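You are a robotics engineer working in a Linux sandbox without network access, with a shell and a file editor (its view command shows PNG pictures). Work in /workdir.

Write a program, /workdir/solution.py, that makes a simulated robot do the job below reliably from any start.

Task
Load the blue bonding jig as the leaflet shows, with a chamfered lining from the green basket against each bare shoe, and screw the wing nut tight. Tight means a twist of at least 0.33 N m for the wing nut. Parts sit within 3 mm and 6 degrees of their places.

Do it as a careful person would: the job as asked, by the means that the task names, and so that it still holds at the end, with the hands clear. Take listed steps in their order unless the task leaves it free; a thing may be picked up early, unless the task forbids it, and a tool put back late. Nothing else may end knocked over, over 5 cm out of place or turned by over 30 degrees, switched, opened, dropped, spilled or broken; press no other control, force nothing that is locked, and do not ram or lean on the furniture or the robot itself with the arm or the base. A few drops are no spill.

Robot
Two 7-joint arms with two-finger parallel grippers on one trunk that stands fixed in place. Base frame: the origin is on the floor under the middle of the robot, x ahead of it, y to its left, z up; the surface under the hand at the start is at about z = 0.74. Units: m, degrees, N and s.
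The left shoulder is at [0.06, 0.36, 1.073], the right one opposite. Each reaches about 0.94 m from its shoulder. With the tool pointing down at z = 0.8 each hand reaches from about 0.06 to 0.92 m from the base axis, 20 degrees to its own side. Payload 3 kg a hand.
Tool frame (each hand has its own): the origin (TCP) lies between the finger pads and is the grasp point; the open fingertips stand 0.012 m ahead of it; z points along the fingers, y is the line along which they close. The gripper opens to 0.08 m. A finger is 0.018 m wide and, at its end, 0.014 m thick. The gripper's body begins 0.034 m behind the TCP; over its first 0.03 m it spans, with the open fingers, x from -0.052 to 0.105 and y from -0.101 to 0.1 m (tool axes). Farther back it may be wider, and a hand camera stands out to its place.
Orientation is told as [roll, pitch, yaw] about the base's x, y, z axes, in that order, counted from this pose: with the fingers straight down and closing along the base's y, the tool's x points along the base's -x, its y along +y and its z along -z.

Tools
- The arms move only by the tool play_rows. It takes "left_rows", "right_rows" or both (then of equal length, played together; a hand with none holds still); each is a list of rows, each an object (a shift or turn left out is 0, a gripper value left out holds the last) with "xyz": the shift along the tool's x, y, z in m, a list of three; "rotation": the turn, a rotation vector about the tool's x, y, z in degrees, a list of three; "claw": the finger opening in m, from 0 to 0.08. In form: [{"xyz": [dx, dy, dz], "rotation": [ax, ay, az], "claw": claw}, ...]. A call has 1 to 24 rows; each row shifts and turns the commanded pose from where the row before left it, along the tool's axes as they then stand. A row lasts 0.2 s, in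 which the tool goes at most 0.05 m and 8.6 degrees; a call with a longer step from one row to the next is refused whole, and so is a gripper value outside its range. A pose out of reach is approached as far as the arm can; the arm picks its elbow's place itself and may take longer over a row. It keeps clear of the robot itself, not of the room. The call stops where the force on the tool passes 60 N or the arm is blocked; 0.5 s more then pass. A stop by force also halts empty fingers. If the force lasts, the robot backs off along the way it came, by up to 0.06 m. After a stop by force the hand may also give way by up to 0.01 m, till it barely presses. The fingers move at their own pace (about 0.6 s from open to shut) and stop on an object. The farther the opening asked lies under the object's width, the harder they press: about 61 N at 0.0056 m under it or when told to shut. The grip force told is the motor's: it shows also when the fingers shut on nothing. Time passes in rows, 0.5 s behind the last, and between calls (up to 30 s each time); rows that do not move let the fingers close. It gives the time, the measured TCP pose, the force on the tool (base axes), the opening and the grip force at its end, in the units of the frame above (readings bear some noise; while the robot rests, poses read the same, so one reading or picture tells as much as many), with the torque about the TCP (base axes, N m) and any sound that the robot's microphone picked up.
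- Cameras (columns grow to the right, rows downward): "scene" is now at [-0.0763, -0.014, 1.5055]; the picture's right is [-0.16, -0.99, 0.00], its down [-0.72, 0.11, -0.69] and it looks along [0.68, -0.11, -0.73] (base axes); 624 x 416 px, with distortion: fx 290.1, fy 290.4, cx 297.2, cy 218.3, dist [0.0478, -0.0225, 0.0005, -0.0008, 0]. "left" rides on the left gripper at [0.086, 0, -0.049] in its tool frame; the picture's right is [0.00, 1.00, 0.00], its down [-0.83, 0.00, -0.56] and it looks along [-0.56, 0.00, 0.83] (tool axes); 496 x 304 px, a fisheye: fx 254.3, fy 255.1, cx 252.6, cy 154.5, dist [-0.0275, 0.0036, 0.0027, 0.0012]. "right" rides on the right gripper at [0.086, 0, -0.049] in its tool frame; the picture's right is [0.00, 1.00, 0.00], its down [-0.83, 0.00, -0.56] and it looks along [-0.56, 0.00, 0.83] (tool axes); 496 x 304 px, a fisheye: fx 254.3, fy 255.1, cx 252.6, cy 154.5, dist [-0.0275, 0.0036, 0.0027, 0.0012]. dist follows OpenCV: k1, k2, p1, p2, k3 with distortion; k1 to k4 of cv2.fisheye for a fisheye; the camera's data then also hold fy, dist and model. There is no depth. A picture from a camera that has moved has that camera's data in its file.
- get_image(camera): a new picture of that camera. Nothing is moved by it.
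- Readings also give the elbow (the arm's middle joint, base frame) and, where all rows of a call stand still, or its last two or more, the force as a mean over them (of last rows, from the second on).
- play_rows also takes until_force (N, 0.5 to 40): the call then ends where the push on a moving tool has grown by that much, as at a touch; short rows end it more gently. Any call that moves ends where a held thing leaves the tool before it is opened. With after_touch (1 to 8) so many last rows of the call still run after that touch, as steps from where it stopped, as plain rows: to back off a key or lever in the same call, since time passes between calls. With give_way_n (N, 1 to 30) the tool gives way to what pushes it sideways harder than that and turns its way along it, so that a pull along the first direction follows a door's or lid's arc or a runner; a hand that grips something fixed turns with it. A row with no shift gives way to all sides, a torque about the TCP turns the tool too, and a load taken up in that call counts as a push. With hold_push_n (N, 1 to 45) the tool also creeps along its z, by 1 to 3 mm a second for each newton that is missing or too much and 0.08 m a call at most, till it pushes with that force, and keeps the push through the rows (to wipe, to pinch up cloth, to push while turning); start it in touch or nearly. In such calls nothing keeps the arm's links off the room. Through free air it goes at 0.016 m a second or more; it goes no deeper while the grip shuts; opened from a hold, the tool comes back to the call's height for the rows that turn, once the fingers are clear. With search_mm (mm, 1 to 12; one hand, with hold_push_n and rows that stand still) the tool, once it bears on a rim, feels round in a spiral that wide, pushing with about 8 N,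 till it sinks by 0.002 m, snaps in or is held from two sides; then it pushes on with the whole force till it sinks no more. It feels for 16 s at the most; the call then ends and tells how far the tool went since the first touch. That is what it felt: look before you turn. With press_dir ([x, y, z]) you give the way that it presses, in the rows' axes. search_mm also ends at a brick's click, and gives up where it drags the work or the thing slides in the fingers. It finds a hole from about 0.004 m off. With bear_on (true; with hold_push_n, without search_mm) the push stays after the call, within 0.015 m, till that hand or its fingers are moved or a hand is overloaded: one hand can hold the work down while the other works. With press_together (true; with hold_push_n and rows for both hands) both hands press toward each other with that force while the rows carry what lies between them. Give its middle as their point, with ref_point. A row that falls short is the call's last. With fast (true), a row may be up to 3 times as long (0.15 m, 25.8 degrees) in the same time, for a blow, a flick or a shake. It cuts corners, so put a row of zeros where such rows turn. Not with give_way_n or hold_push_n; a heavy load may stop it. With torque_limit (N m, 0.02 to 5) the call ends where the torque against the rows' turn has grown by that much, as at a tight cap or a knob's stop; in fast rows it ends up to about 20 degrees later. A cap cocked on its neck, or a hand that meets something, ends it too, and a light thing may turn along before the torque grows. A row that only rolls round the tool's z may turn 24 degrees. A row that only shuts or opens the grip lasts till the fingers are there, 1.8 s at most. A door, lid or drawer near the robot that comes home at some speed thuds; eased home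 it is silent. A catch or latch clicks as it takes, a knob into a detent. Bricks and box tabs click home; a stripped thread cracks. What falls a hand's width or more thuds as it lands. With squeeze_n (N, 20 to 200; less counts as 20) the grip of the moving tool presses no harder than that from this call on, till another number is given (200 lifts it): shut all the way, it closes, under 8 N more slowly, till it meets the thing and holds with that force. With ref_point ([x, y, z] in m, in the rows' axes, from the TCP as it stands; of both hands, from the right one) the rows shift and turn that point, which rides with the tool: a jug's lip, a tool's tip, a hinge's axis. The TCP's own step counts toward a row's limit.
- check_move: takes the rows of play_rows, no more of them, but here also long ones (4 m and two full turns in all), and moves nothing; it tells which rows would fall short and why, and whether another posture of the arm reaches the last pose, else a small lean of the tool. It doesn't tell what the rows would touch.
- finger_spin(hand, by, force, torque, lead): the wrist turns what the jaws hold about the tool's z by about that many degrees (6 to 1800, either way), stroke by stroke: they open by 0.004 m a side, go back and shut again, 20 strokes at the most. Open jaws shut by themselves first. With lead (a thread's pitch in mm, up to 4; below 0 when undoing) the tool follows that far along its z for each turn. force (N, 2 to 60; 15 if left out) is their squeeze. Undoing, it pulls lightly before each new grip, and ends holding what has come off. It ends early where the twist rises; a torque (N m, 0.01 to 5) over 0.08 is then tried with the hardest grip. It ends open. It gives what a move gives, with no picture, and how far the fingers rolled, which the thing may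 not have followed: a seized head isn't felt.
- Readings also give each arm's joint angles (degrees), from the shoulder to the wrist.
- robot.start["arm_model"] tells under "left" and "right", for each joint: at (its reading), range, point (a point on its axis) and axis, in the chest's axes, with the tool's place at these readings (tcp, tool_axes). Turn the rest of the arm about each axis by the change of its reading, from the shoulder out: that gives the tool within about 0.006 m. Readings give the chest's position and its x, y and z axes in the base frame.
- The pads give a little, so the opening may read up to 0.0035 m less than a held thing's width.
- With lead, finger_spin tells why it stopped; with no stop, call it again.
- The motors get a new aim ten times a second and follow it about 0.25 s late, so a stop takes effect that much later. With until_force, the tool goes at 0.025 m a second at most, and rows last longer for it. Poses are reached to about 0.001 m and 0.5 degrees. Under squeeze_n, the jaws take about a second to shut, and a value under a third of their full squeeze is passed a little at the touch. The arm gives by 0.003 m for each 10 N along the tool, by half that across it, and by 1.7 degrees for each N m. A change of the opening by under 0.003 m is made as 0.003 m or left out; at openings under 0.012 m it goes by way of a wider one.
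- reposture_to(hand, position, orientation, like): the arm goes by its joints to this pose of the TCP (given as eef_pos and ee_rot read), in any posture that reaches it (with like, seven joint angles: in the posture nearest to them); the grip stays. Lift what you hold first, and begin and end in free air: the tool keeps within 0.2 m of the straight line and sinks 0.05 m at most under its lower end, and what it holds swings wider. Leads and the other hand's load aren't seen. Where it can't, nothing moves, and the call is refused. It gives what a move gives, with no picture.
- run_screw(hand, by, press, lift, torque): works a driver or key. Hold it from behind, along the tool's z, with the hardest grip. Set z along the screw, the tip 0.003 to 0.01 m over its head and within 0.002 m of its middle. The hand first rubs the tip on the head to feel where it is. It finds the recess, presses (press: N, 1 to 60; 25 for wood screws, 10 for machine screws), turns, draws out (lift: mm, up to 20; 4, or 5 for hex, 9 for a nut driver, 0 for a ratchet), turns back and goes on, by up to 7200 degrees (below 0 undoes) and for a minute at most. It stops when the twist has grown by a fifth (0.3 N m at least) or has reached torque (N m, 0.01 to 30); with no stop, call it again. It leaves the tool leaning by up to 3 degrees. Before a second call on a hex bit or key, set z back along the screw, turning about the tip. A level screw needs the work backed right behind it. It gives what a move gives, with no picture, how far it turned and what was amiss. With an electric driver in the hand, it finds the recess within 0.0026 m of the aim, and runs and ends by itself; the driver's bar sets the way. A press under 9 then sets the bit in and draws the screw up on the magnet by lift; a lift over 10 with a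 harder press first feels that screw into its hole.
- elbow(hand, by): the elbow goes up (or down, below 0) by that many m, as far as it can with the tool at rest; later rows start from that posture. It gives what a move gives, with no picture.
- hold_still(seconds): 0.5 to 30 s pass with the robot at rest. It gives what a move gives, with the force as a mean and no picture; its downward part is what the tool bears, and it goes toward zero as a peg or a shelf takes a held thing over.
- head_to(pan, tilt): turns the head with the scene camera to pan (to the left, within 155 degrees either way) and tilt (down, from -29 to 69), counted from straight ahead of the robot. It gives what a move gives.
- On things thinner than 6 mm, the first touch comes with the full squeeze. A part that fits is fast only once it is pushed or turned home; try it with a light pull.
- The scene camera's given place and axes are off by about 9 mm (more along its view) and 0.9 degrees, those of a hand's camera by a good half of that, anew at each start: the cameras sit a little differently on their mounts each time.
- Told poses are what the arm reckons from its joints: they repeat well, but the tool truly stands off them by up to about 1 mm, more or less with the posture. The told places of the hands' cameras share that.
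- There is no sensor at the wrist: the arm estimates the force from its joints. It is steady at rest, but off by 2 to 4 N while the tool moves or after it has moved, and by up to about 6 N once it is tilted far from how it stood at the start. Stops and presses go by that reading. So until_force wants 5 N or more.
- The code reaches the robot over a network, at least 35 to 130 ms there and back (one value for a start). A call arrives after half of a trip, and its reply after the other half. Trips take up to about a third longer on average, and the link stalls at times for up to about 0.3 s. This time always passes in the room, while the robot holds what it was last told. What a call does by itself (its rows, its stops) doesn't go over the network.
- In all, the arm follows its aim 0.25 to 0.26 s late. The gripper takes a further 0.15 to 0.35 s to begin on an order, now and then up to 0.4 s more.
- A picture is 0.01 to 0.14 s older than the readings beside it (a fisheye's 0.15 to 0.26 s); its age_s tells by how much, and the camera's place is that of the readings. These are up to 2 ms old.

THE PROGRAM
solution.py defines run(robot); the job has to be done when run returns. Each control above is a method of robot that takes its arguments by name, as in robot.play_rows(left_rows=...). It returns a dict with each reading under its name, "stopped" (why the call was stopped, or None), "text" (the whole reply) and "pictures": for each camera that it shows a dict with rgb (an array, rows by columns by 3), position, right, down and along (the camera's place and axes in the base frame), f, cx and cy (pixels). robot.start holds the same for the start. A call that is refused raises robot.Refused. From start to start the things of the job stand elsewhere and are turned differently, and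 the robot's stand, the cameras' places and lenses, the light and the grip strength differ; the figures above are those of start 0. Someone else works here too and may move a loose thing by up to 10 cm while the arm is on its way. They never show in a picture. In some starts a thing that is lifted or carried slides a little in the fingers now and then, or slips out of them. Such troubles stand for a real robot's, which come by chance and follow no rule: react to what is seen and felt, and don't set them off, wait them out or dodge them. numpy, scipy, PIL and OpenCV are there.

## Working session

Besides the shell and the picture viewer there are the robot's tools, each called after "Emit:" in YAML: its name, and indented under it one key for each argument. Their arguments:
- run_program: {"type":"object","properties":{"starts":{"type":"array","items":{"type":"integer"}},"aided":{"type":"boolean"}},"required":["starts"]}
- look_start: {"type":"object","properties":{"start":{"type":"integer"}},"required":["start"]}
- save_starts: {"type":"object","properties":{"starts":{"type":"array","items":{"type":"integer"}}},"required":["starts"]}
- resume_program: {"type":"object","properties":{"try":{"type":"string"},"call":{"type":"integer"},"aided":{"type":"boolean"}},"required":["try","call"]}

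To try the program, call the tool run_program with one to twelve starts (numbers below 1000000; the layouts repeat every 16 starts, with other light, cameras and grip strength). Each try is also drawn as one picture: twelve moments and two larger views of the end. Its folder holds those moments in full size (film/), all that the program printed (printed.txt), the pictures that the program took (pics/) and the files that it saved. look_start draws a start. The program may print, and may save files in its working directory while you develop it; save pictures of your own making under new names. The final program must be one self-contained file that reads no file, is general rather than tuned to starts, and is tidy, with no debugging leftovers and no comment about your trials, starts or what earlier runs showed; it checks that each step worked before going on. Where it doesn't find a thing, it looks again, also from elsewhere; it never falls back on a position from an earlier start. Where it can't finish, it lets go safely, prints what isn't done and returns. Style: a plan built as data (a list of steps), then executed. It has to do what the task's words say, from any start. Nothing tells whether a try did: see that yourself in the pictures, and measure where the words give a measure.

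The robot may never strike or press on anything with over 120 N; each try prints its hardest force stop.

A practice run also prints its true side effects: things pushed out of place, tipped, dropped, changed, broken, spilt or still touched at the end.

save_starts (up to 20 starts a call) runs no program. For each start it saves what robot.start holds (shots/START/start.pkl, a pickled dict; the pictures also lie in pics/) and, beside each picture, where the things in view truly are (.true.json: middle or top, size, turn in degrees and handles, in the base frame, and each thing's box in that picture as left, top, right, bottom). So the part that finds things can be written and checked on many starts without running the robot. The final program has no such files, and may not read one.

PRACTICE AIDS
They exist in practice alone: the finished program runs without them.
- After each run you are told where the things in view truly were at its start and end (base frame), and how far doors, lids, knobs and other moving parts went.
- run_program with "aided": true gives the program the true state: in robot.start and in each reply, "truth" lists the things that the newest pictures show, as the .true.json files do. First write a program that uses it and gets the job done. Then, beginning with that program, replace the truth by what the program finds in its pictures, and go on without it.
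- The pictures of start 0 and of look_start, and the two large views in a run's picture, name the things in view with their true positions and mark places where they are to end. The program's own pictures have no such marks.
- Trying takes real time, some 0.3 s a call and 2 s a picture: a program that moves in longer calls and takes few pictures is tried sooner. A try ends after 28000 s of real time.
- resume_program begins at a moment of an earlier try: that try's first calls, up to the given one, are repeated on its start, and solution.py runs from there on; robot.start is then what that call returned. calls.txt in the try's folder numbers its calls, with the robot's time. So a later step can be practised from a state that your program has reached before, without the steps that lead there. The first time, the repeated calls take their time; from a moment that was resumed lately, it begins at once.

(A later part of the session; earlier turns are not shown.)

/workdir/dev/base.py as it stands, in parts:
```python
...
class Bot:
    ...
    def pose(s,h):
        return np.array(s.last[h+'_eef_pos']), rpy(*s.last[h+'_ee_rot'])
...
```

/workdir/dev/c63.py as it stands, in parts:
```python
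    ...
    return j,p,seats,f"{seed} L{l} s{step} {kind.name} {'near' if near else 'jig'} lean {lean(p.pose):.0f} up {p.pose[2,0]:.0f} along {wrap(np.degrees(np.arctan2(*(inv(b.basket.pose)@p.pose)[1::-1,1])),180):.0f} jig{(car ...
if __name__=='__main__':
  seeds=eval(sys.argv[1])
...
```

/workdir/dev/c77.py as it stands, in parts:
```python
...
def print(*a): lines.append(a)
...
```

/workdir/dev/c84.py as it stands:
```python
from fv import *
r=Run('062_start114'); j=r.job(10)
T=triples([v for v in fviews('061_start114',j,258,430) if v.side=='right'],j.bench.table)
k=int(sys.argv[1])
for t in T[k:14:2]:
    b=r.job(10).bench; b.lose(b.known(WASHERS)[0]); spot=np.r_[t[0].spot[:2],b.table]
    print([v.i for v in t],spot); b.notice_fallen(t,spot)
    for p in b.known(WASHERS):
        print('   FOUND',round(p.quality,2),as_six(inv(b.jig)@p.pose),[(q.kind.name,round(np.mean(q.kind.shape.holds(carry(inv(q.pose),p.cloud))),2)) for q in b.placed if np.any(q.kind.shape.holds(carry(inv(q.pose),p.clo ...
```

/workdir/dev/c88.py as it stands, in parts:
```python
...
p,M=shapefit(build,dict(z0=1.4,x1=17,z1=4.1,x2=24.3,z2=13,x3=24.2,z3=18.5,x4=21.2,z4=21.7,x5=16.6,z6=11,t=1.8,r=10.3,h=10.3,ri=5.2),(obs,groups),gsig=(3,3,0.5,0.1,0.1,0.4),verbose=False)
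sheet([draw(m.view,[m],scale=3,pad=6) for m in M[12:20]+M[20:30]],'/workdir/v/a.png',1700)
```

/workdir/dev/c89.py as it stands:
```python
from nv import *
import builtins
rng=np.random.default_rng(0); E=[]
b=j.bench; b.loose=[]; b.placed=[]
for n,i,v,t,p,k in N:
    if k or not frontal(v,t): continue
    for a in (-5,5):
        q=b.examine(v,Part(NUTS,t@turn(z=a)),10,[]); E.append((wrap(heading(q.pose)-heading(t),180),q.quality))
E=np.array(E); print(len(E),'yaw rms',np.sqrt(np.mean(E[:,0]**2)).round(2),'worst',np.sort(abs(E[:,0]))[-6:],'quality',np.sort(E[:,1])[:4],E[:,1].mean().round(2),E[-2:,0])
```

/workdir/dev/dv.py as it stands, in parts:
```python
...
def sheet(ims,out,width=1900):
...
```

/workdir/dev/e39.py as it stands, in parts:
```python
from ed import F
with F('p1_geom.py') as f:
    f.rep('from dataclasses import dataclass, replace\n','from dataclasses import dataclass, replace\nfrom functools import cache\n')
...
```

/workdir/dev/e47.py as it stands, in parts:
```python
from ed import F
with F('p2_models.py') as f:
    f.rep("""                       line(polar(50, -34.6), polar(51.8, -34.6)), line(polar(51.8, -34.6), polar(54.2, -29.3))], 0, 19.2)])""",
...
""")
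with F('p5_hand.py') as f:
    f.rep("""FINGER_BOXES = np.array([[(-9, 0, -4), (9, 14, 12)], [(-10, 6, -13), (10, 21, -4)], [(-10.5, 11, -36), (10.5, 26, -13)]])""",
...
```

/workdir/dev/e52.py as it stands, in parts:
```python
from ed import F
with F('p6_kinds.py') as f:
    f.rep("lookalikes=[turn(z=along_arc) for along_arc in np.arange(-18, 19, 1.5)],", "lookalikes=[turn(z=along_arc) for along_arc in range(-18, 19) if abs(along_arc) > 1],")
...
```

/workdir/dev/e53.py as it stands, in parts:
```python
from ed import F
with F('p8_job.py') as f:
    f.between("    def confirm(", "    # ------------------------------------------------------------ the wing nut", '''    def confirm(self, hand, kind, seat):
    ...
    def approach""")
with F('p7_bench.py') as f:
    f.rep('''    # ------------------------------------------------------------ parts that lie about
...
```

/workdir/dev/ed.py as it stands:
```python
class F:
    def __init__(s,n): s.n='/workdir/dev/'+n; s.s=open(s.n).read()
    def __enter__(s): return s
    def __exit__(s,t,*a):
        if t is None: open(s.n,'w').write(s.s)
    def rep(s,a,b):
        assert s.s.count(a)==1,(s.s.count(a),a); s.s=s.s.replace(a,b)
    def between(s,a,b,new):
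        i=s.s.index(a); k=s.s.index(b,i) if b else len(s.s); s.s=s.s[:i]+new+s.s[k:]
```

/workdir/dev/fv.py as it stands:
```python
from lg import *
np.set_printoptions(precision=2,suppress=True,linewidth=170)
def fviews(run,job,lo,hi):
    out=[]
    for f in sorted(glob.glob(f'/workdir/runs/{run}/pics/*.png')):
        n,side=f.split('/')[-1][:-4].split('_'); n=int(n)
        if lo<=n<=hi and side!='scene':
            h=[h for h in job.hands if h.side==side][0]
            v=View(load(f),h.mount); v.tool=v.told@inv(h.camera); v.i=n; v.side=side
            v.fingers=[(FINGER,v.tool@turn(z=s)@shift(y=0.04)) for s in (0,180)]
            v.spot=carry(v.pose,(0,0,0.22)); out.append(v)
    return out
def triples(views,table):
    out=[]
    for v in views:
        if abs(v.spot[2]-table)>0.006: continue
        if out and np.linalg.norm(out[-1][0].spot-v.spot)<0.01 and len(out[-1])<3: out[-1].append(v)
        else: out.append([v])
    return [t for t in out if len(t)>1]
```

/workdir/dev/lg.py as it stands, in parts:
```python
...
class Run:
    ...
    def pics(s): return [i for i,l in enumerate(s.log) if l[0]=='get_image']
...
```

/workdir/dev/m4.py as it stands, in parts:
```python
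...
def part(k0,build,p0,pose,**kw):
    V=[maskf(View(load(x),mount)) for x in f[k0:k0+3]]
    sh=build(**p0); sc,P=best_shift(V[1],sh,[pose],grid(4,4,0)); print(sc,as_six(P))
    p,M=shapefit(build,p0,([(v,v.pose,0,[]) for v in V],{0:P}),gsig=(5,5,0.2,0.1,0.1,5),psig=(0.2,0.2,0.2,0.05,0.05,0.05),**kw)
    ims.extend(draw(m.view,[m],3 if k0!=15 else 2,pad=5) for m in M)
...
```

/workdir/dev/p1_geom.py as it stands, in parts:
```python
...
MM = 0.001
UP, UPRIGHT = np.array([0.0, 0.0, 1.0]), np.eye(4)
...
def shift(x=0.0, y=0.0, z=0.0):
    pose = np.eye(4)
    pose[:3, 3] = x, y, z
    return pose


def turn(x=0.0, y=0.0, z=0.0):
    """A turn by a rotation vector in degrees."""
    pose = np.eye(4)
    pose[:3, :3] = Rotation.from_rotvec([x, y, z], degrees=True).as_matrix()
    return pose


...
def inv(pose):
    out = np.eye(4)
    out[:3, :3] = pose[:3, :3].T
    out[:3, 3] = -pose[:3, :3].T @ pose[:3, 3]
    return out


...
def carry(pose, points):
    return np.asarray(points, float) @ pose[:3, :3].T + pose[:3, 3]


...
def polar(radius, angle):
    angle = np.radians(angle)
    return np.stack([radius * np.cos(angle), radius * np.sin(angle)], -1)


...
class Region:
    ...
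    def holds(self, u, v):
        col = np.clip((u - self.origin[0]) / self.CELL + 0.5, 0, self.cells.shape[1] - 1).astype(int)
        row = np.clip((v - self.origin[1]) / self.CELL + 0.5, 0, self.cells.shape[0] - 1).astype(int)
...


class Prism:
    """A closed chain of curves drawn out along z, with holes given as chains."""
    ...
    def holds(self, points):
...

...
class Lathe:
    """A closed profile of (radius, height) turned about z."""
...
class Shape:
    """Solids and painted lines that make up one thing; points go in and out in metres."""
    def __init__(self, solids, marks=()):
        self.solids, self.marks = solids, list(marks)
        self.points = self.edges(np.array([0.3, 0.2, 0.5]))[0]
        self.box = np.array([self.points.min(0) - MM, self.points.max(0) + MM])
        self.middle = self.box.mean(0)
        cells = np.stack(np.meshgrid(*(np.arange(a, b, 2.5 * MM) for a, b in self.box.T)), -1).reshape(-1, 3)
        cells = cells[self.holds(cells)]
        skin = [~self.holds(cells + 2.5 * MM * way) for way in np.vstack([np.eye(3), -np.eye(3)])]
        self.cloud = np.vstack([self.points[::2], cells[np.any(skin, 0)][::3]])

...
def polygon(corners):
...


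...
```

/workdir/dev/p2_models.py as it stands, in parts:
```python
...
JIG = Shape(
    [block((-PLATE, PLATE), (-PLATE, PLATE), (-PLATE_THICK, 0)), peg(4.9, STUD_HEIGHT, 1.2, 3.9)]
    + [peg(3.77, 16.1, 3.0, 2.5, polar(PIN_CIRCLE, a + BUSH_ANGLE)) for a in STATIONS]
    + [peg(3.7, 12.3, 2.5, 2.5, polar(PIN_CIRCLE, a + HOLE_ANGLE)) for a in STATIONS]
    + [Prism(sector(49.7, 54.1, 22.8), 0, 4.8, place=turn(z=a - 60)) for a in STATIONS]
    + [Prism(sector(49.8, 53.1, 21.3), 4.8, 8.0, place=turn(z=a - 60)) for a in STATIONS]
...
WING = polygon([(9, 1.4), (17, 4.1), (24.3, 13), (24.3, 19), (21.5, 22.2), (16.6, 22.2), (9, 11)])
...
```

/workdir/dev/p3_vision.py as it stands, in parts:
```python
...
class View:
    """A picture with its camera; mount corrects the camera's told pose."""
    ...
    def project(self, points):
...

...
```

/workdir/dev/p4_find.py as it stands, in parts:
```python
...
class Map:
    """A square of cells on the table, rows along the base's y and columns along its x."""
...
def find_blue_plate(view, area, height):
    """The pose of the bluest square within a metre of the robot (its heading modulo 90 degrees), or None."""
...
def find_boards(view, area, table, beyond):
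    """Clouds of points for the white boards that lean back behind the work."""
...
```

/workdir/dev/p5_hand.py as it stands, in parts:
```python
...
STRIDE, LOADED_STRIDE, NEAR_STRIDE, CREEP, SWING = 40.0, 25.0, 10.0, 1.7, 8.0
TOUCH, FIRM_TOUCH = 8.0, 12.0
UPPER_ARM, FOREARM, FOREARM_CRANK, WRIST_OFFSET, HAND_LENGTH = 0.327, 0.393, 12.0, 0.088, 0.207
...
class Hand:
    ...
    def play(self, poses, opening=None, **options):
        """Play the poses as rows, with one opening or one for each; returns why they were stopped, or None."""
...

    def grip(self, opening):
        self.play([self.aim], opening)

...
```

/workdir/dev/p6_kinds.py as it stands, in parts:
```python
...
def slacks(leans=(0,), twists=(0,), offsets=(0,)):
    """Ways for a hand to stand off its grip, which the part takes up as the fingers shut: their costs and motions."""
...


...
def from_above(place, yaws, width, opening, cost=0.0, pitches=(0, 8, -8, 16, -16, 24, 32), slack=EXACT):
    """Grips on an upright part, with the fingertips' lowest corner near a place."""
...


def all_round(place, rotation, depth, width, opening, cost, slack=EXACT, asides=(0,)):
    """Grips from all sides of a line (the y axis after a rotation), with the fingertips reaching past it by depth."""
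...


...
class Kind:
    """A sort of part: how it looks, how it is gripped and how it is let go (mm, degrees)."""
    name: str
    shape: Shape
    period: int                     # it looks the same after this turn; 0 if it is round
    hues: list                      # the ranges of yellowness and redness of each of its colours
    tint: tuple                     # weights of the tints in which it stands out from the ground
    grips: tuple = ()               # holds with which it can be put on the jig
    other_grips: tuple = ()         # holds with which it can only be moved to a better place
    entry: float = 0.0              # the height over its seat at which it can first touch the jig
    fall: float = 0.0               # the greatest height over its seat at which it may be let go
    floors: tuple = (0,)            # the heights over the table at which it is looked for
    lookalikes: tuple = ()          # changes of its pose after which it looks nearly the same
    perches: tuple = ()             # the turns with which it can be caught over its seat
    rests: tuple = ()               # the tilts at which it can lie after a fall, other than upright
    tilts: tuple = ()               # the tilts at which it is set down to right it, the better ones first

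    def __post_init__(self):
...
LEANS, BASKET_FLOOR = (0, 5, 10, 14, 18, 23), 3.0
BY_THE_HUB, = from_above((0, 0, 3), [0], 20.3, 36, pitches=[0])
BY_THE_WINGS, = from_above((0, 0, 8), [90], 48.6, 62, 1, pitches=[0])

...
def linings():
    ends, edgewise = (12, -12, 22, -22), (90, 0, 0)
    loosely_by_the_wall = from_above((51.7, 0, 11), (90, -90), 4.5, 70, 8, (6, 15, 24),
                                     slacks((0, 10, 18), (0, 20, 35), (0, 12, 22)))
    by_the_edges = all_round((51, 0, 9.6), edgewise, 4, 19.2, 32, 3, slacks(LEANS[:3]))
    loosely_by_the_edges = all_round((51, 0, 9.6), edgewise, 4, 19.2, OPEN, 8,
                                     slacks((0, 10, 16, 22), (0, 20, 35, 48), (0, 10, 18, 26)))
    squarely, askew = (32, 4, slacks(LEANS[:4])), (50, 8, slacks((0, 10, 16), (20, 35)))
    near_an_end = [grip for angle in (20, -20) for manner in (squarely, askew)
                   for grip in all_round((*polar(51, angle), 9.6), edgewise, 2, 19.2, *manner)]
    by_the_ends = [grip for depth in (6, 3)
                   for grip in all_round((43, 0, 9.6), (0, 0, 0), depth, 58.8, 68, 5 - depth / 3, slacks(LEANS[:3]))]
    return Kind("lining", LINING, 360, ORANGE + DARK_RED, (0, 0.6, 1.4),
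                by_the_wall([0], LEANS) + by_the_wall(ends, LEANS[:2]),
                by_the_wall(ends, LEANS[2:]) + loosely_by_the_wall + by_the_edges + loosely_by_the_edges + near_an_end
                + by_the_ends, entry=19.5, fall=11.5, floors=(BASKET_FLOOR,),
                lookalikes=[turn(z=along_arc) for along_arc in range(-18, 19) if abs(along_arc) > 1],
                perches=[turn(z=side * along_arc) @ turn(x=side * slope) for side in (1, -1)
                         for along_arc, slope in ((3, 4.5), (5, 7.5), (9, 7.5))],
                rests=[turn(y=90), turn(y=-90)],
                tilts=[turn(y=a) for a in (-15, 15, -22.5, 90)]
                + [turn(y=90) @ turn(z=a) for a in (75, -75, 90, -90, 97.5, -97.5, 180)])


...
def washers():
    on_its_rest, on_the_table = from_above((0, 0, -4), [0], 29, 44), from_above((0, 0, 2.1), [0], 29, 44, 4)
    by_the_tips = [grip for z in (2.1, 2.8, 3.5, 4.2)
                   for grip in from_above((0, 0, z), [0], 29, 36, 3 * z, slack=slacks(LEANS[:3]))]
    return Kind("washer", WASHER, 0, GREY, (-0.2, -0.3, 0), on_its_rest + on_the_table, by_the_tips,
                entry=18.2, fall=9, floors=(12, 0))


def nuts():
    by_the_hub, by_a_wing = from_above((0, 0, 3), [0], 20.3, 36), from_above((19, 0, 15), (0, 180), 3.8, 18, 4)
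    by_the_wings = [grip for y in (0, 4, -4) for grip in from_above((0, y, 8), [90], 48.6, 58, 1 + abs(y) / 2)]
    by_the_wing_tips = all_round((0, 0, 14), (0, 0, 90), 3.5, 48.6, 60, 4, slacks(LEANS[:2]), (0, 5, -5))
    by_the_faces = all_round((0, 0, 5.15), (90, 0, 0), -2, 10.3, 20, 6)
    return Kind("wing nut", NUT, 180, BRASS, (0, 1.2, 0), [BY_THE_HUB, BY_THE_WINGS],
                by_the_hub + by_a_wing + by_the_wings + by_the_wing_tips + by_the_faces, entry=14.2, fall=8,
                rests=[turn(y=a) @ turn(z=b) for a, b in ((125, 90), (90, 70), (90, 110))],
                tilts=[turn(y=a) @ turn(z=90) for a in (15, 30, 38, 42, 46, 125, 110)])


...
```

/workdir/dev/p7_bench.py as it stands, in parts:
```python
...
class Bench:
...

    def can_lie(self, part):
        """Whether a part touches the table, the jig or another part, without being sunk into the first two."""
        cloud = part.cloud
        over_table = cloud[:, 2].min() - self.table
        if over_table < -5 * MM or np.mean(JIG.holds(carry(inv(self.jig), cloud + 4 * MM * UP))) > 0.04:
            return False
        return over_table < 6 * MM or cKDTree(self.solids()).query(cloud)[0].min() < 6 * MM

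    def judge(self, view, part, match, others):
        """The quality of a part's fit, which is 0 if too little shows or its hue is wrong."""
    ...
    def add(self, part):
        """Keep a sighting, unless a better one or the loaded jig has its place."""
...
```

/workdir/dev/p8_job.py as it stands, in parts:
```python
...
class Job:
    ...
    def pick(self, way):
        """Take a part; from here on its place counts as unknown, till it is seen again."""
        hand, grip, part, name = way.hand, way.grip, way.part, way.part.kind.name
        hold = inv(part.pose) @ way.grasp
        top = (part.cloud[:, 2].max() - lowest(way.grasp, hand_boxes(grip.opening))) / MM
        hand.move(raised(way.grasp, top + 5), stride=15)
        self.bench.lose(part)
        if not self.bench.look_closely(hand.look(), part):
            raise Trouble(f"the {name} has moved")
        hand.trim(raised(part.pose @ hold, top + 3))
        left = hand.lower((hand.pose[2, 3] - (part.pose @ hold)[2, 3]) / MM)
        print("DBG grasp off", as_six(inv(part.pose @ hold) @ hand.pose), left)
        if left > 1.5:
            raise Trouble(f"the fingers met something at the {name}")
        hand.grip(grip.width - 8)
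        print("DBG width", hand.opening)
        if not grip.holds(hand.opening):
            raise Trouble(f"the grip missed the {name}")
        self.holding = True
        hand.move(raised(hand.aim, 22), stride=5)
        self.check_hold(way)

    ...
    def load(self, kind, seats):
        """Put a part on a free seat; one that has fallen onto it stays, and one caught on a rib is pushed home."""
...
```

```bash
cd /workdir/dev; export OMP_NUM_THREADS=1 OPENBLAS_NUM_THREADS=1; python - <<'E'
from ed import F
with F('p2_models.py') as f:
    f.between('WING = ','REST = ','''WING = polygon([(9, 0.8), (16.7, 3.5), (24.4, 12.1), (23.8, 19), (21.3, 21.6), (16, 21.6), (9, 11.3)])
NUT = Shape([Lathe([(5.2, 0), (10.4, 0), (10.4, 10.1), (5.2, 10.1)])]
            + [Prism(WING, -2, 2, place=turn(z=a) @ turn(x=90)) for a in (0, 180)])
''')
with F('p6_kinds.py') as f:
    f.rep('from_above((0, 0, 8), [90], 48.6, 62, 1, pitches=[0])','from_above((0, 0, 7), [90], 48.6, 62, 1, pitches=[0])')
    f.between('    by_the_wings = [grip for y in','    by_the_faces = all_round((0, 0, 5.15)','''    by_the_wings = [grip for depth, cost in ((6, 2), (3.5, 5))
                    for grip in all_round((0, 0, 13), (0, 0, 90), depth, 48.6, 59, cost, slacks(LEANS[:2]), (0, 4, -4))]
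''')
    f.rep('by_the_hub + by_a_wing + by_the_wings + by_the_wing_tips + by_the_faces, entry=14.2, fall=8,','by_the_hub + by_a_wing + by_the_wings + by_the_faces, GENTLE, entry=14.2, fall=8,')
    f.rep('''    entry: float = 0.0 ''','''    squeeze: float = HARD           # the force (N) of these holds; a hard one can shoot a light part away
    entry: float = 0.0 ''')
    f.rep('on_its_rest + on_the_table, by_the_tips,\n','on_its_rest + on_the_table, by_the_tips, GENTLE,\n')
    f.rep('+ by_the_ends, entry=19.5','+ by_the_ends, GENTLE, entry=19.5')
with F('p5_hand.py') as f:
    f.rep('TOUCH, FIRM_TOUCH = 8.0, 12.0','TOUCH, FIRM_TOUCH, GENTLE, HARD = 8.0, 12.0, 20.0, 200.0')
    f.rep('''    def grip(self, opening):
        self.play([self.aim], opening)''','''    def grip(self, opening, squeeze=HARD):
        self.play([self.aim], opening, squeeze_n=squeeze)''')
with F('p8_job.py') as f:
    f.rep('hand.grip(grip.width - 8)','hand.grip(grip.width - 8, HARD if grip in part.kind.grips else part.kind.squeeze)')
E
(python c89.py > o1.txt & python c90.py > o2.txt; wait); cat o1.txt o2.txt
```

```text
58 yaw rms 1.36 worst [0.75 0.86 0.9  0.92 1.93 9.63] quality [0.  0.  1.5 1.5] 1.78 [-0.23 -0.53]
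0 w20>0 direct direct w49(1,4)>125 w49(1,4)>125 w10>110
1 w49(0,5)>0 w4>0 w4>0 none none w10>110
2 w20>0 direct direct none w49(3,4)>46 w10>110
3 direct direct direct w49(3,4)>46 w49(1,4)>125 w10>110
4 direct direct direct w49(1,4)>125 w49(3,4)>46 w10>110
5 direct direct direct w49(-1,4)>125 w49(3,4)>46 w10>110
6 w4>0 w4>0 direct w49(-4,4)>125 w49(-3,4)>125 w10>110
7 direct w49(-0,5)>0 w49(-0,5)>0 w49(-1,4)>125 w49(1,4)>125 w10>110
8 w20>0 direct direct w49(-1,4)>125 w49(3,4)>46 w10>110
9 direct direct direct w49(3,4)>46 w49(3,4)>46 w10>110
10 direct w20>0 w20>0 w49(-1,4)>125 w49(-1,4)>125 w10>110
11 direct direct direct none w49(-1,4)>125 w10>110
12 w20>0 w20>0 w4>0 none w49(-3,4)>125 w10>110
13 direct direct w49(0,5)>0 w49(1,4)>125 w49(3,4)>125 w10>110
14 direct w49(0,5)>0 direct none w49(1,4)>125 w10>110
15 w4>0 w4>0 w4>0 w49(-3,4)>125 none w10>110
```

```bash
cd /workdir/dev; export OMP_NUM_THREADS=1 OPENBLAS_NUM_THREADS=1; python - <<'E'
from ed import F
with F('p1_geom.py') as f:
    f.rep('''        cells = cells[self.holds(cells)]
        skin = [~self.holds(cells + 2.5 * MM * way) for way in np.vstack([np.eye(3), -np.eye(3)])]
        self.cloud = np.vstack([self.points[::2], cells[np.any(skin, 0)][::3]])''','''        self.cells = cells[self.holds(cells)]
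        skin = [~self.holds(self.cells + 2.5 * MM * way) for way in np.vstack([np.eye(3), -np.eye(3)])]
        self.cloud = np.vstack([self.points[::2], self.cells[np.any(skin, 0)][::3]])''')
with F('p7_bench.py') as f:
    f.between('    def can_lie','        return over_table < 6','''    def can_lie(self, part):
        """Whether a part touches the table or another thing, without being sunk into the table or the loaded jig."""
        cloud, cells = part.cloud, carry(part.pose, part.kind.shape.cells)
        over_table = cloud[:, 2].min() - self.table
        share = lambda points, shape, pose: np.mean(shape.holds(carry(inv(pose), points)))
        if (over_table < -5 * MM or share(cloud + 4 * MM * UP, JIG, self.jig) > 0.04
                or sum(share(cells, *other.body) for other in self.placed) > 0.2):
            return False
''')
E
(python c84.py 0 > o1.txt & python - > o2.txt <<'E'
from fv import *
truth={}
for l in range(16):
    for f in glob.glob(f'/workdir/shots/{l}/pics/*.true.json'):
        for t in json.load(open(f))['things']:
            if t['name']=='leaflet': truth.setdefault(l,[]).append(t)
out={}
for f in sorted(glob.glob('/workdir/runs/0[4-6]*/log.pkl')):
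    name=f.split('/')[-2]; l=int(name.split('start')[1])%16
    st=pickle.load(open(f,'rb'))['states']
    if 2 not in st or l not in truth: continue
    s=st[2][1]; t=min(truth[l],key=lambda t:np.linalg.norm(t['centre'][:2]-s['jig'][:2,3])); c=np.array(t['centre'][:2])
    if np.linalg.norm(c-s['jig'][:2,3])>0.45: continue
    run=polar(1,t['yaw']); back=polar(1,t['yaw']+90)
    bd=min(s['boards'],key=lambda b:np.linalg.norm(b.mean(0)[:2]-c)); foot=bd[bd[:,2]<s['table']+MM][:,:2]-c
    out.setdefault(l,set()).add(tuple(int(x) for x in (1000*np.r_[np.interp([-0.2,0.2],foot@run,foot@back),(foot@run)[[0,-1]]]).round()))
for l in sorted(out): print(l,*list(out[l])[:5])
E
wait); grep -v DBG o1.txt; cat o2.txt
```

```text
[262, 264, 266] [0.36 0.05 0.74]
[291, 293, 295] [0.62 0.04 0.74]
[306, 309, 311] [0.52 0.16 0.74]
[320, 322, 324] [0.37 0.01 0.74]
[335, 337, 340] [0.63 0.05 0.74]
[349, 351, 353] [0.48 0.2  0.74]
[362, 364, 366] [ 0.63 -0.1   0.74]
0 (-97, -99, -267, 285) (-89, -93, -259, 305)
1 (-112, -95, -172, 296) (-80, -103, -259, 51)
2 (-83, -73, -300, 276) (-96, -90, -138, 282) (-86, -87, -294, 282)
3 (-71, -93, -141, 290) (-53, -75, -281, 138)
4 (-78, -85, -282, 294) (-86, -87, -287, 277)
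6 (-100, -104, -262, 278) (-82, -94, -255, 285) (-104, -96, -202, 278)
7 (-96, -96, -265, 275) (-71, -72, -234, 138) (-90, -94, -258, 282)
8 (-77, -89, -109, 131) (-87, -85, -82, 134) (-104, -93, -274, 266) (-98, -96, -267, 285)
14 (-92, -86, -71, 277) (-90, -83, -288, 288)
15 (-79, -83, -263, 289) (-82, -78, -257, 295)
```

```bash
cd /workdir/dev; export OMP_NUM_THREADS=1 OPENBLAS_NUM_THREADS=1; cat > c91.py <<'E'
from fv import *
truth={}
for l in range(16):
    for f in glob.glob(f'/workdir/shots/{l}/pics/*.true.json'):
        for t in json.load(open(f))['things']:
            if t['name']=='leaflet': truth.setdefault(l,[]).append(t)
jigs={}; out=[]; seen=set()
for f in sorted(glob.glob('/workdir/runs/0[2-6]*/log.pkl'))[::-1]:
    name=f.split('/')[-2]; n=int(name.split('start')[1]); l=n%16
    if n in seen: continue
    try:
        r=Run(name); s=r.states[2][1]; i=r.pics()[0]
        if r.log[i][1]['camera']!='scene': continue
    except Exception: continue
    seen.add(n); out.append((n,r.log[i][2]['pictures']['scene'],s['jig'],s['table'],truth.get(l,[])))
pickle.dump(out,open('boards.pkl','wb')); print(len(out))
E
python c91.py; cat > c92.py <<'E'
from fv import *
B=[]
for n,p,jig,table,truth in pickle.load(open('boards.pkl','rb')):
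    p['rgb']=cv2.imdecode(p['rgb'],-1); v=View(p); J=jig[:3,3]
    shown=find_blue_plate(v,Map(J,0.2,0.003),J[2])
    if shown is not None: v.pose=shift(*(J-shown[:3,3]))@v.pose
    t=min(truth,key=lambda t:np.linalg.norm(t['centre'][:2]-J[:2]),default=None)
    if t and np.linalg.norm(t['centre'][:2]-J[:2])>0.45: t=None
    B.append((n,v,J,table,t))
def boards(x): n,v,J,table,t=x; return find_boards(v,Map(J,0.8,0.003),table,np.linalg.norm(J[:2]-v.pose[:2,3]))
def rate(x,bs):
    n,v,J,table,t=x; c=np.array(t['centre'][:2]); run=polar(1,t['yaw']); back=polar(1,t['yaw']+90)
    near=[b for b in bs if np.linalg.norm(b.mean(0)[:2]-c)<0.25]
    return [tuple(int(x) for x in (1000*np.r_[np.interp([-0.2,0.2],foot@run,foot@back),(foot@run)[[0,-1]]]).round()) for bd in near for foot in [bd[bd[:,2]<table+MM][:,:2]-c]]
def pic(x,bs):
    n,v,J,table,t=x; im=v.rgb.astype(np.uint8)[:,:,::-1].copy()
    for b in bs:
        e=b[(b[:,2]<table+MM)|(b[:,2]>b[:,2].max()-MM)]
        for q in v.project(e): cv2.circle(im,tuple(q.astype(int)),1,(0,0,255),-1)
    c=v.project(J[None])[0]; im=cv2.getRectSubPix(im,(380,230),(c[0]+50,c[1]-80)); cv2.putText(im,str(n),(4,18),0,0.6,(0,255,255),2); return im
if __name__=='__main__':
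    ims=[]
    for x in sorted(B,key=lambda x:x[0]%16):
        bs=boards(x)
        if x[4]:
            r=rate(x,bs); bad=len(r)!=1 or r[0][2]>-215 or r[0][3]<215 or max(abs(r[0][0]+90),abs(r[0][1]+90))>16
            if bad: print(x[0],r); ims.append(pic(x,bs))
    print(sum(bool(x[4]) for x in B),len(ims))
    if ims: sheet([cv2.resize(i,None,fx=1.2,fy=1.2) for i in ims[:12]],'/workdir/v/a.png')
E
python c92.py
```

```text
93
32 [(-97, -110, -254, 285)]
81 [(-100, -88, -137, 294)]
65 [(-111, -95, -176, 292)]
49 [(-79, -94, -257, 66)]
33 [(-84, -79, -114, 137), (165, -83, -171, 248)]
17 []
114 [(-96, -90, -138, 282)]
66 [(-83, -73, -300, 276)]
83 [(-71, -93, -141, 290)]
67 [(-53, -75, -281, 138), (130, -94, -311, 212)]
51 [(-100, -102, -181, 299)]
35 [(-85, -89, -157, 287)]
3 [(-88, -84, -202, 290)]
19 [(-100, -84, -197, 282)]
118 [(-102, -104, -207, 273)]
86 [(-104, -96, -202, 278)]
22 [(-90, -97, -197, 283)]
87 [(-78, -66, -103, 149), (192, -89, -181, 244)]
72 [(-87, -85, -82, 134), (149, -92, -207, 246)]
55 19
```

View /workdir/v/a.png

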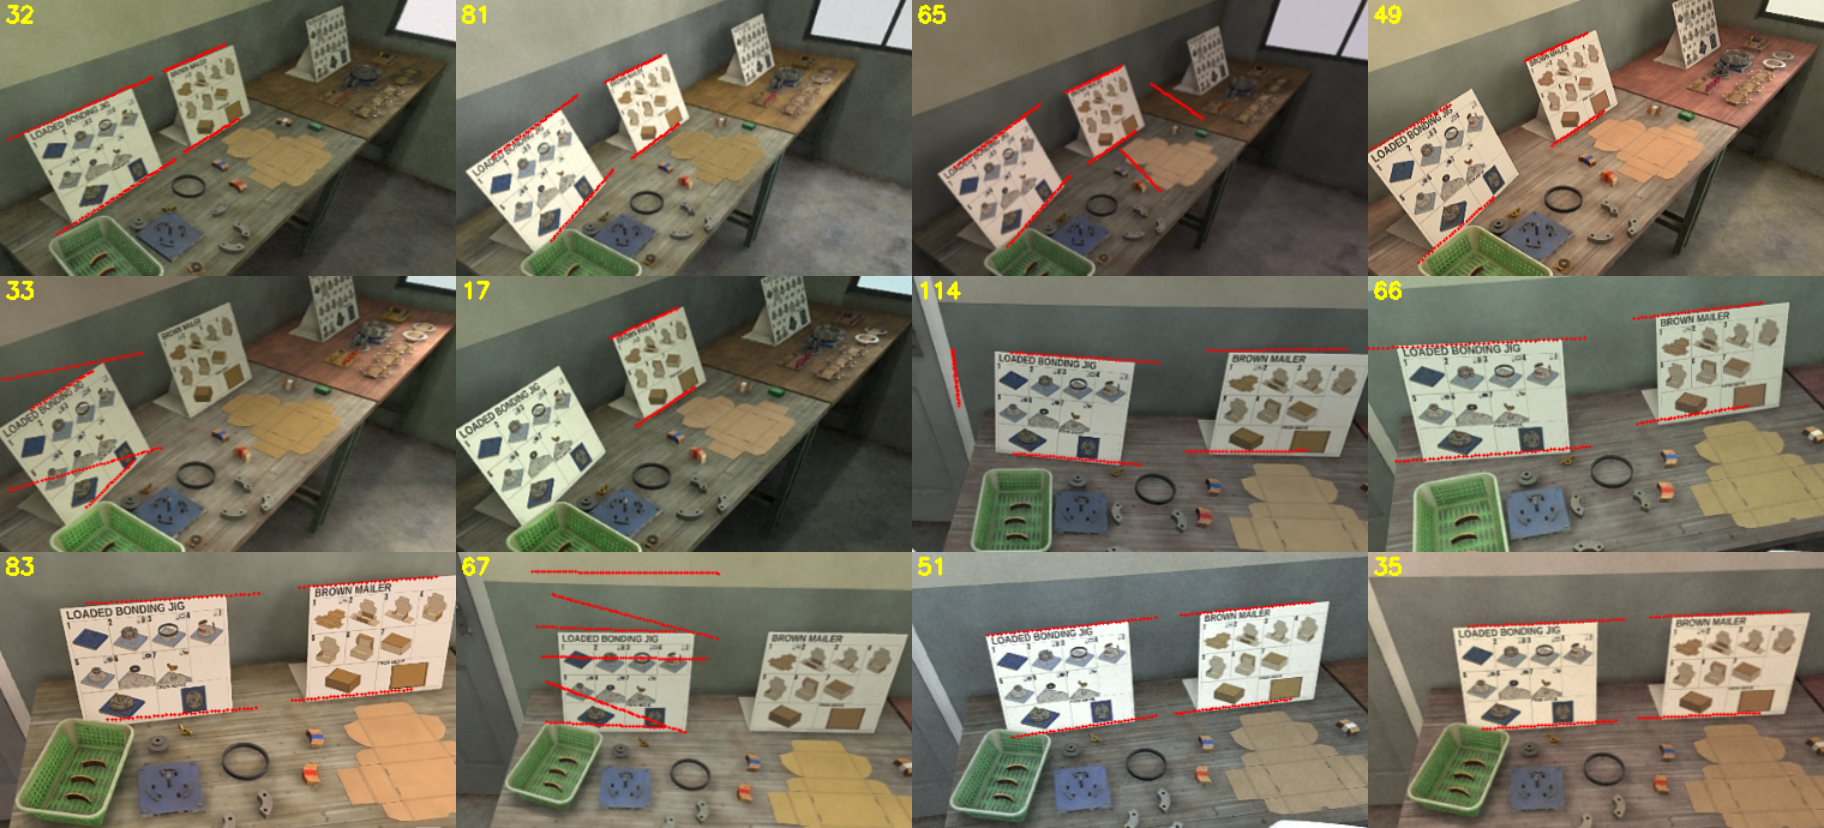

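```bash
cd /workdir; ls; ls dev | head -200; cat build.sh; cat final.sh; wc -l dev/p*.py; cmp solution.py bak/final2.py && echo same
```

```text
bak
build.sh
dev
final.sh
pics
runs
shots
sm.sh
solution.py
start0
tr.sh
v
base.py
boards.pkl
c1.py
c10.py
c11.py
c12.py
c13.py
c14.py
c15.py
c16.py
c17.py
c18.py
c19.py
c2.py
c20.py
c21.py
c22.py
c23.py
c24.py
c25.py
c26.py
c27.py
c28.py
c29.py
c3.py
c30.py
c31.py
c32.py
c33.py
c34.py
c35.py
c36.py
c37.py
c38.py
c4.py
c40.py
c41.py
c42.py
c43.py
c44.py
c45.py
c46.py
c5.py
c50.py
c51.py
c52.py
c53.py
c54.py
c55.py
c56.py
c6.py
c60.py
c61.py
c62.py
c63.py
c64.py
c65.py
c66.py
c67.py
c68.py
c69.py
c7.py
c70.py
c71.py
c72.py
c73.py
c74.py
c75.py
c76.py
c77.py
c78.py
c79.py
c8.py
c80.py
c81.py
c82.py
c83.py
c84.py
c85.py
c86.py
c87.py
c88.py
c89.py
c9.py
c90.py
c91.py
c92.py
cases
cs.py
d1.py
d2.py
d3.py
d4.py
d5.py
d6.py
data.py
devrun.py
dv.py
e1.py
e30.py
e31.py
e32.py
e33.py
e34.py
e35.py
e36.py
e37.py
e38.py
e39.py
e47.py
e48.py
e49.py
e50.py
e51.py
e52.py
e53.py
ed.py
fv.py
hues.pkl
io_.py
joints.npy
lg.py
lint.py
m1.py
m2.py
m3.py
m4.py
m5.py
m6.py
mont.py
nuts.pkl
nv.py
o1.txt
o2.txt
p0_doc.py
p1_geom.py
p2_models.py
p3_vision.py
p4_find.py
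p5_hand.py
p6_kinds.py
p7_bench.py
p8_job.py
p9_run.py
pp.py
replay.py
scenes.pkl
sh.py
shapefit.py
t1.py
t11.py
t12.py
t13.py
t14.py
t15.py
t16.py
t17.py
t18.py
t2.py
t3.py
t4.py
t5.py
t6.py
t7.py
t8.py
t9.py
#!/bin/bash
cd /workdir; cat dev/p[0-9]*_*.py dev/devrun.py dev/$1.py > solution.py
if [ -n "$2" ]; then sed -i "s/^RESUME = None/RESUME = ('$2', $3)/" solution.py; python -c "
import pickle; print('resume call', pickle.load(open('runs/$2/log.pkl','rb'))['states'][$3][0])"; fi
python -c "import solution"
python dev/lint.py
#!/bin/bash
cd /workdir; cat dev/p[0-9]*_*.py | grep -v 'print("DBG' > solution.py
python -c "import solution"; python dev/lint.py; wc solution.py; awk 'length>120' solution.py | wc -l
     8 dev/p0_doc.py
   218 dev/p1_geom.py
    36 dev/p2_models.py
   214 dev/p3_vision.py
   234 dev/p4_find.py
   229 dev/p5_hand.py
   217 dev/p6_kinds.py
   421 dev/p7_bench.py
   660 dev/p8_job.py
     9 dev/p9_run.py
     8 dev/pp.py
  2254 total
same
```

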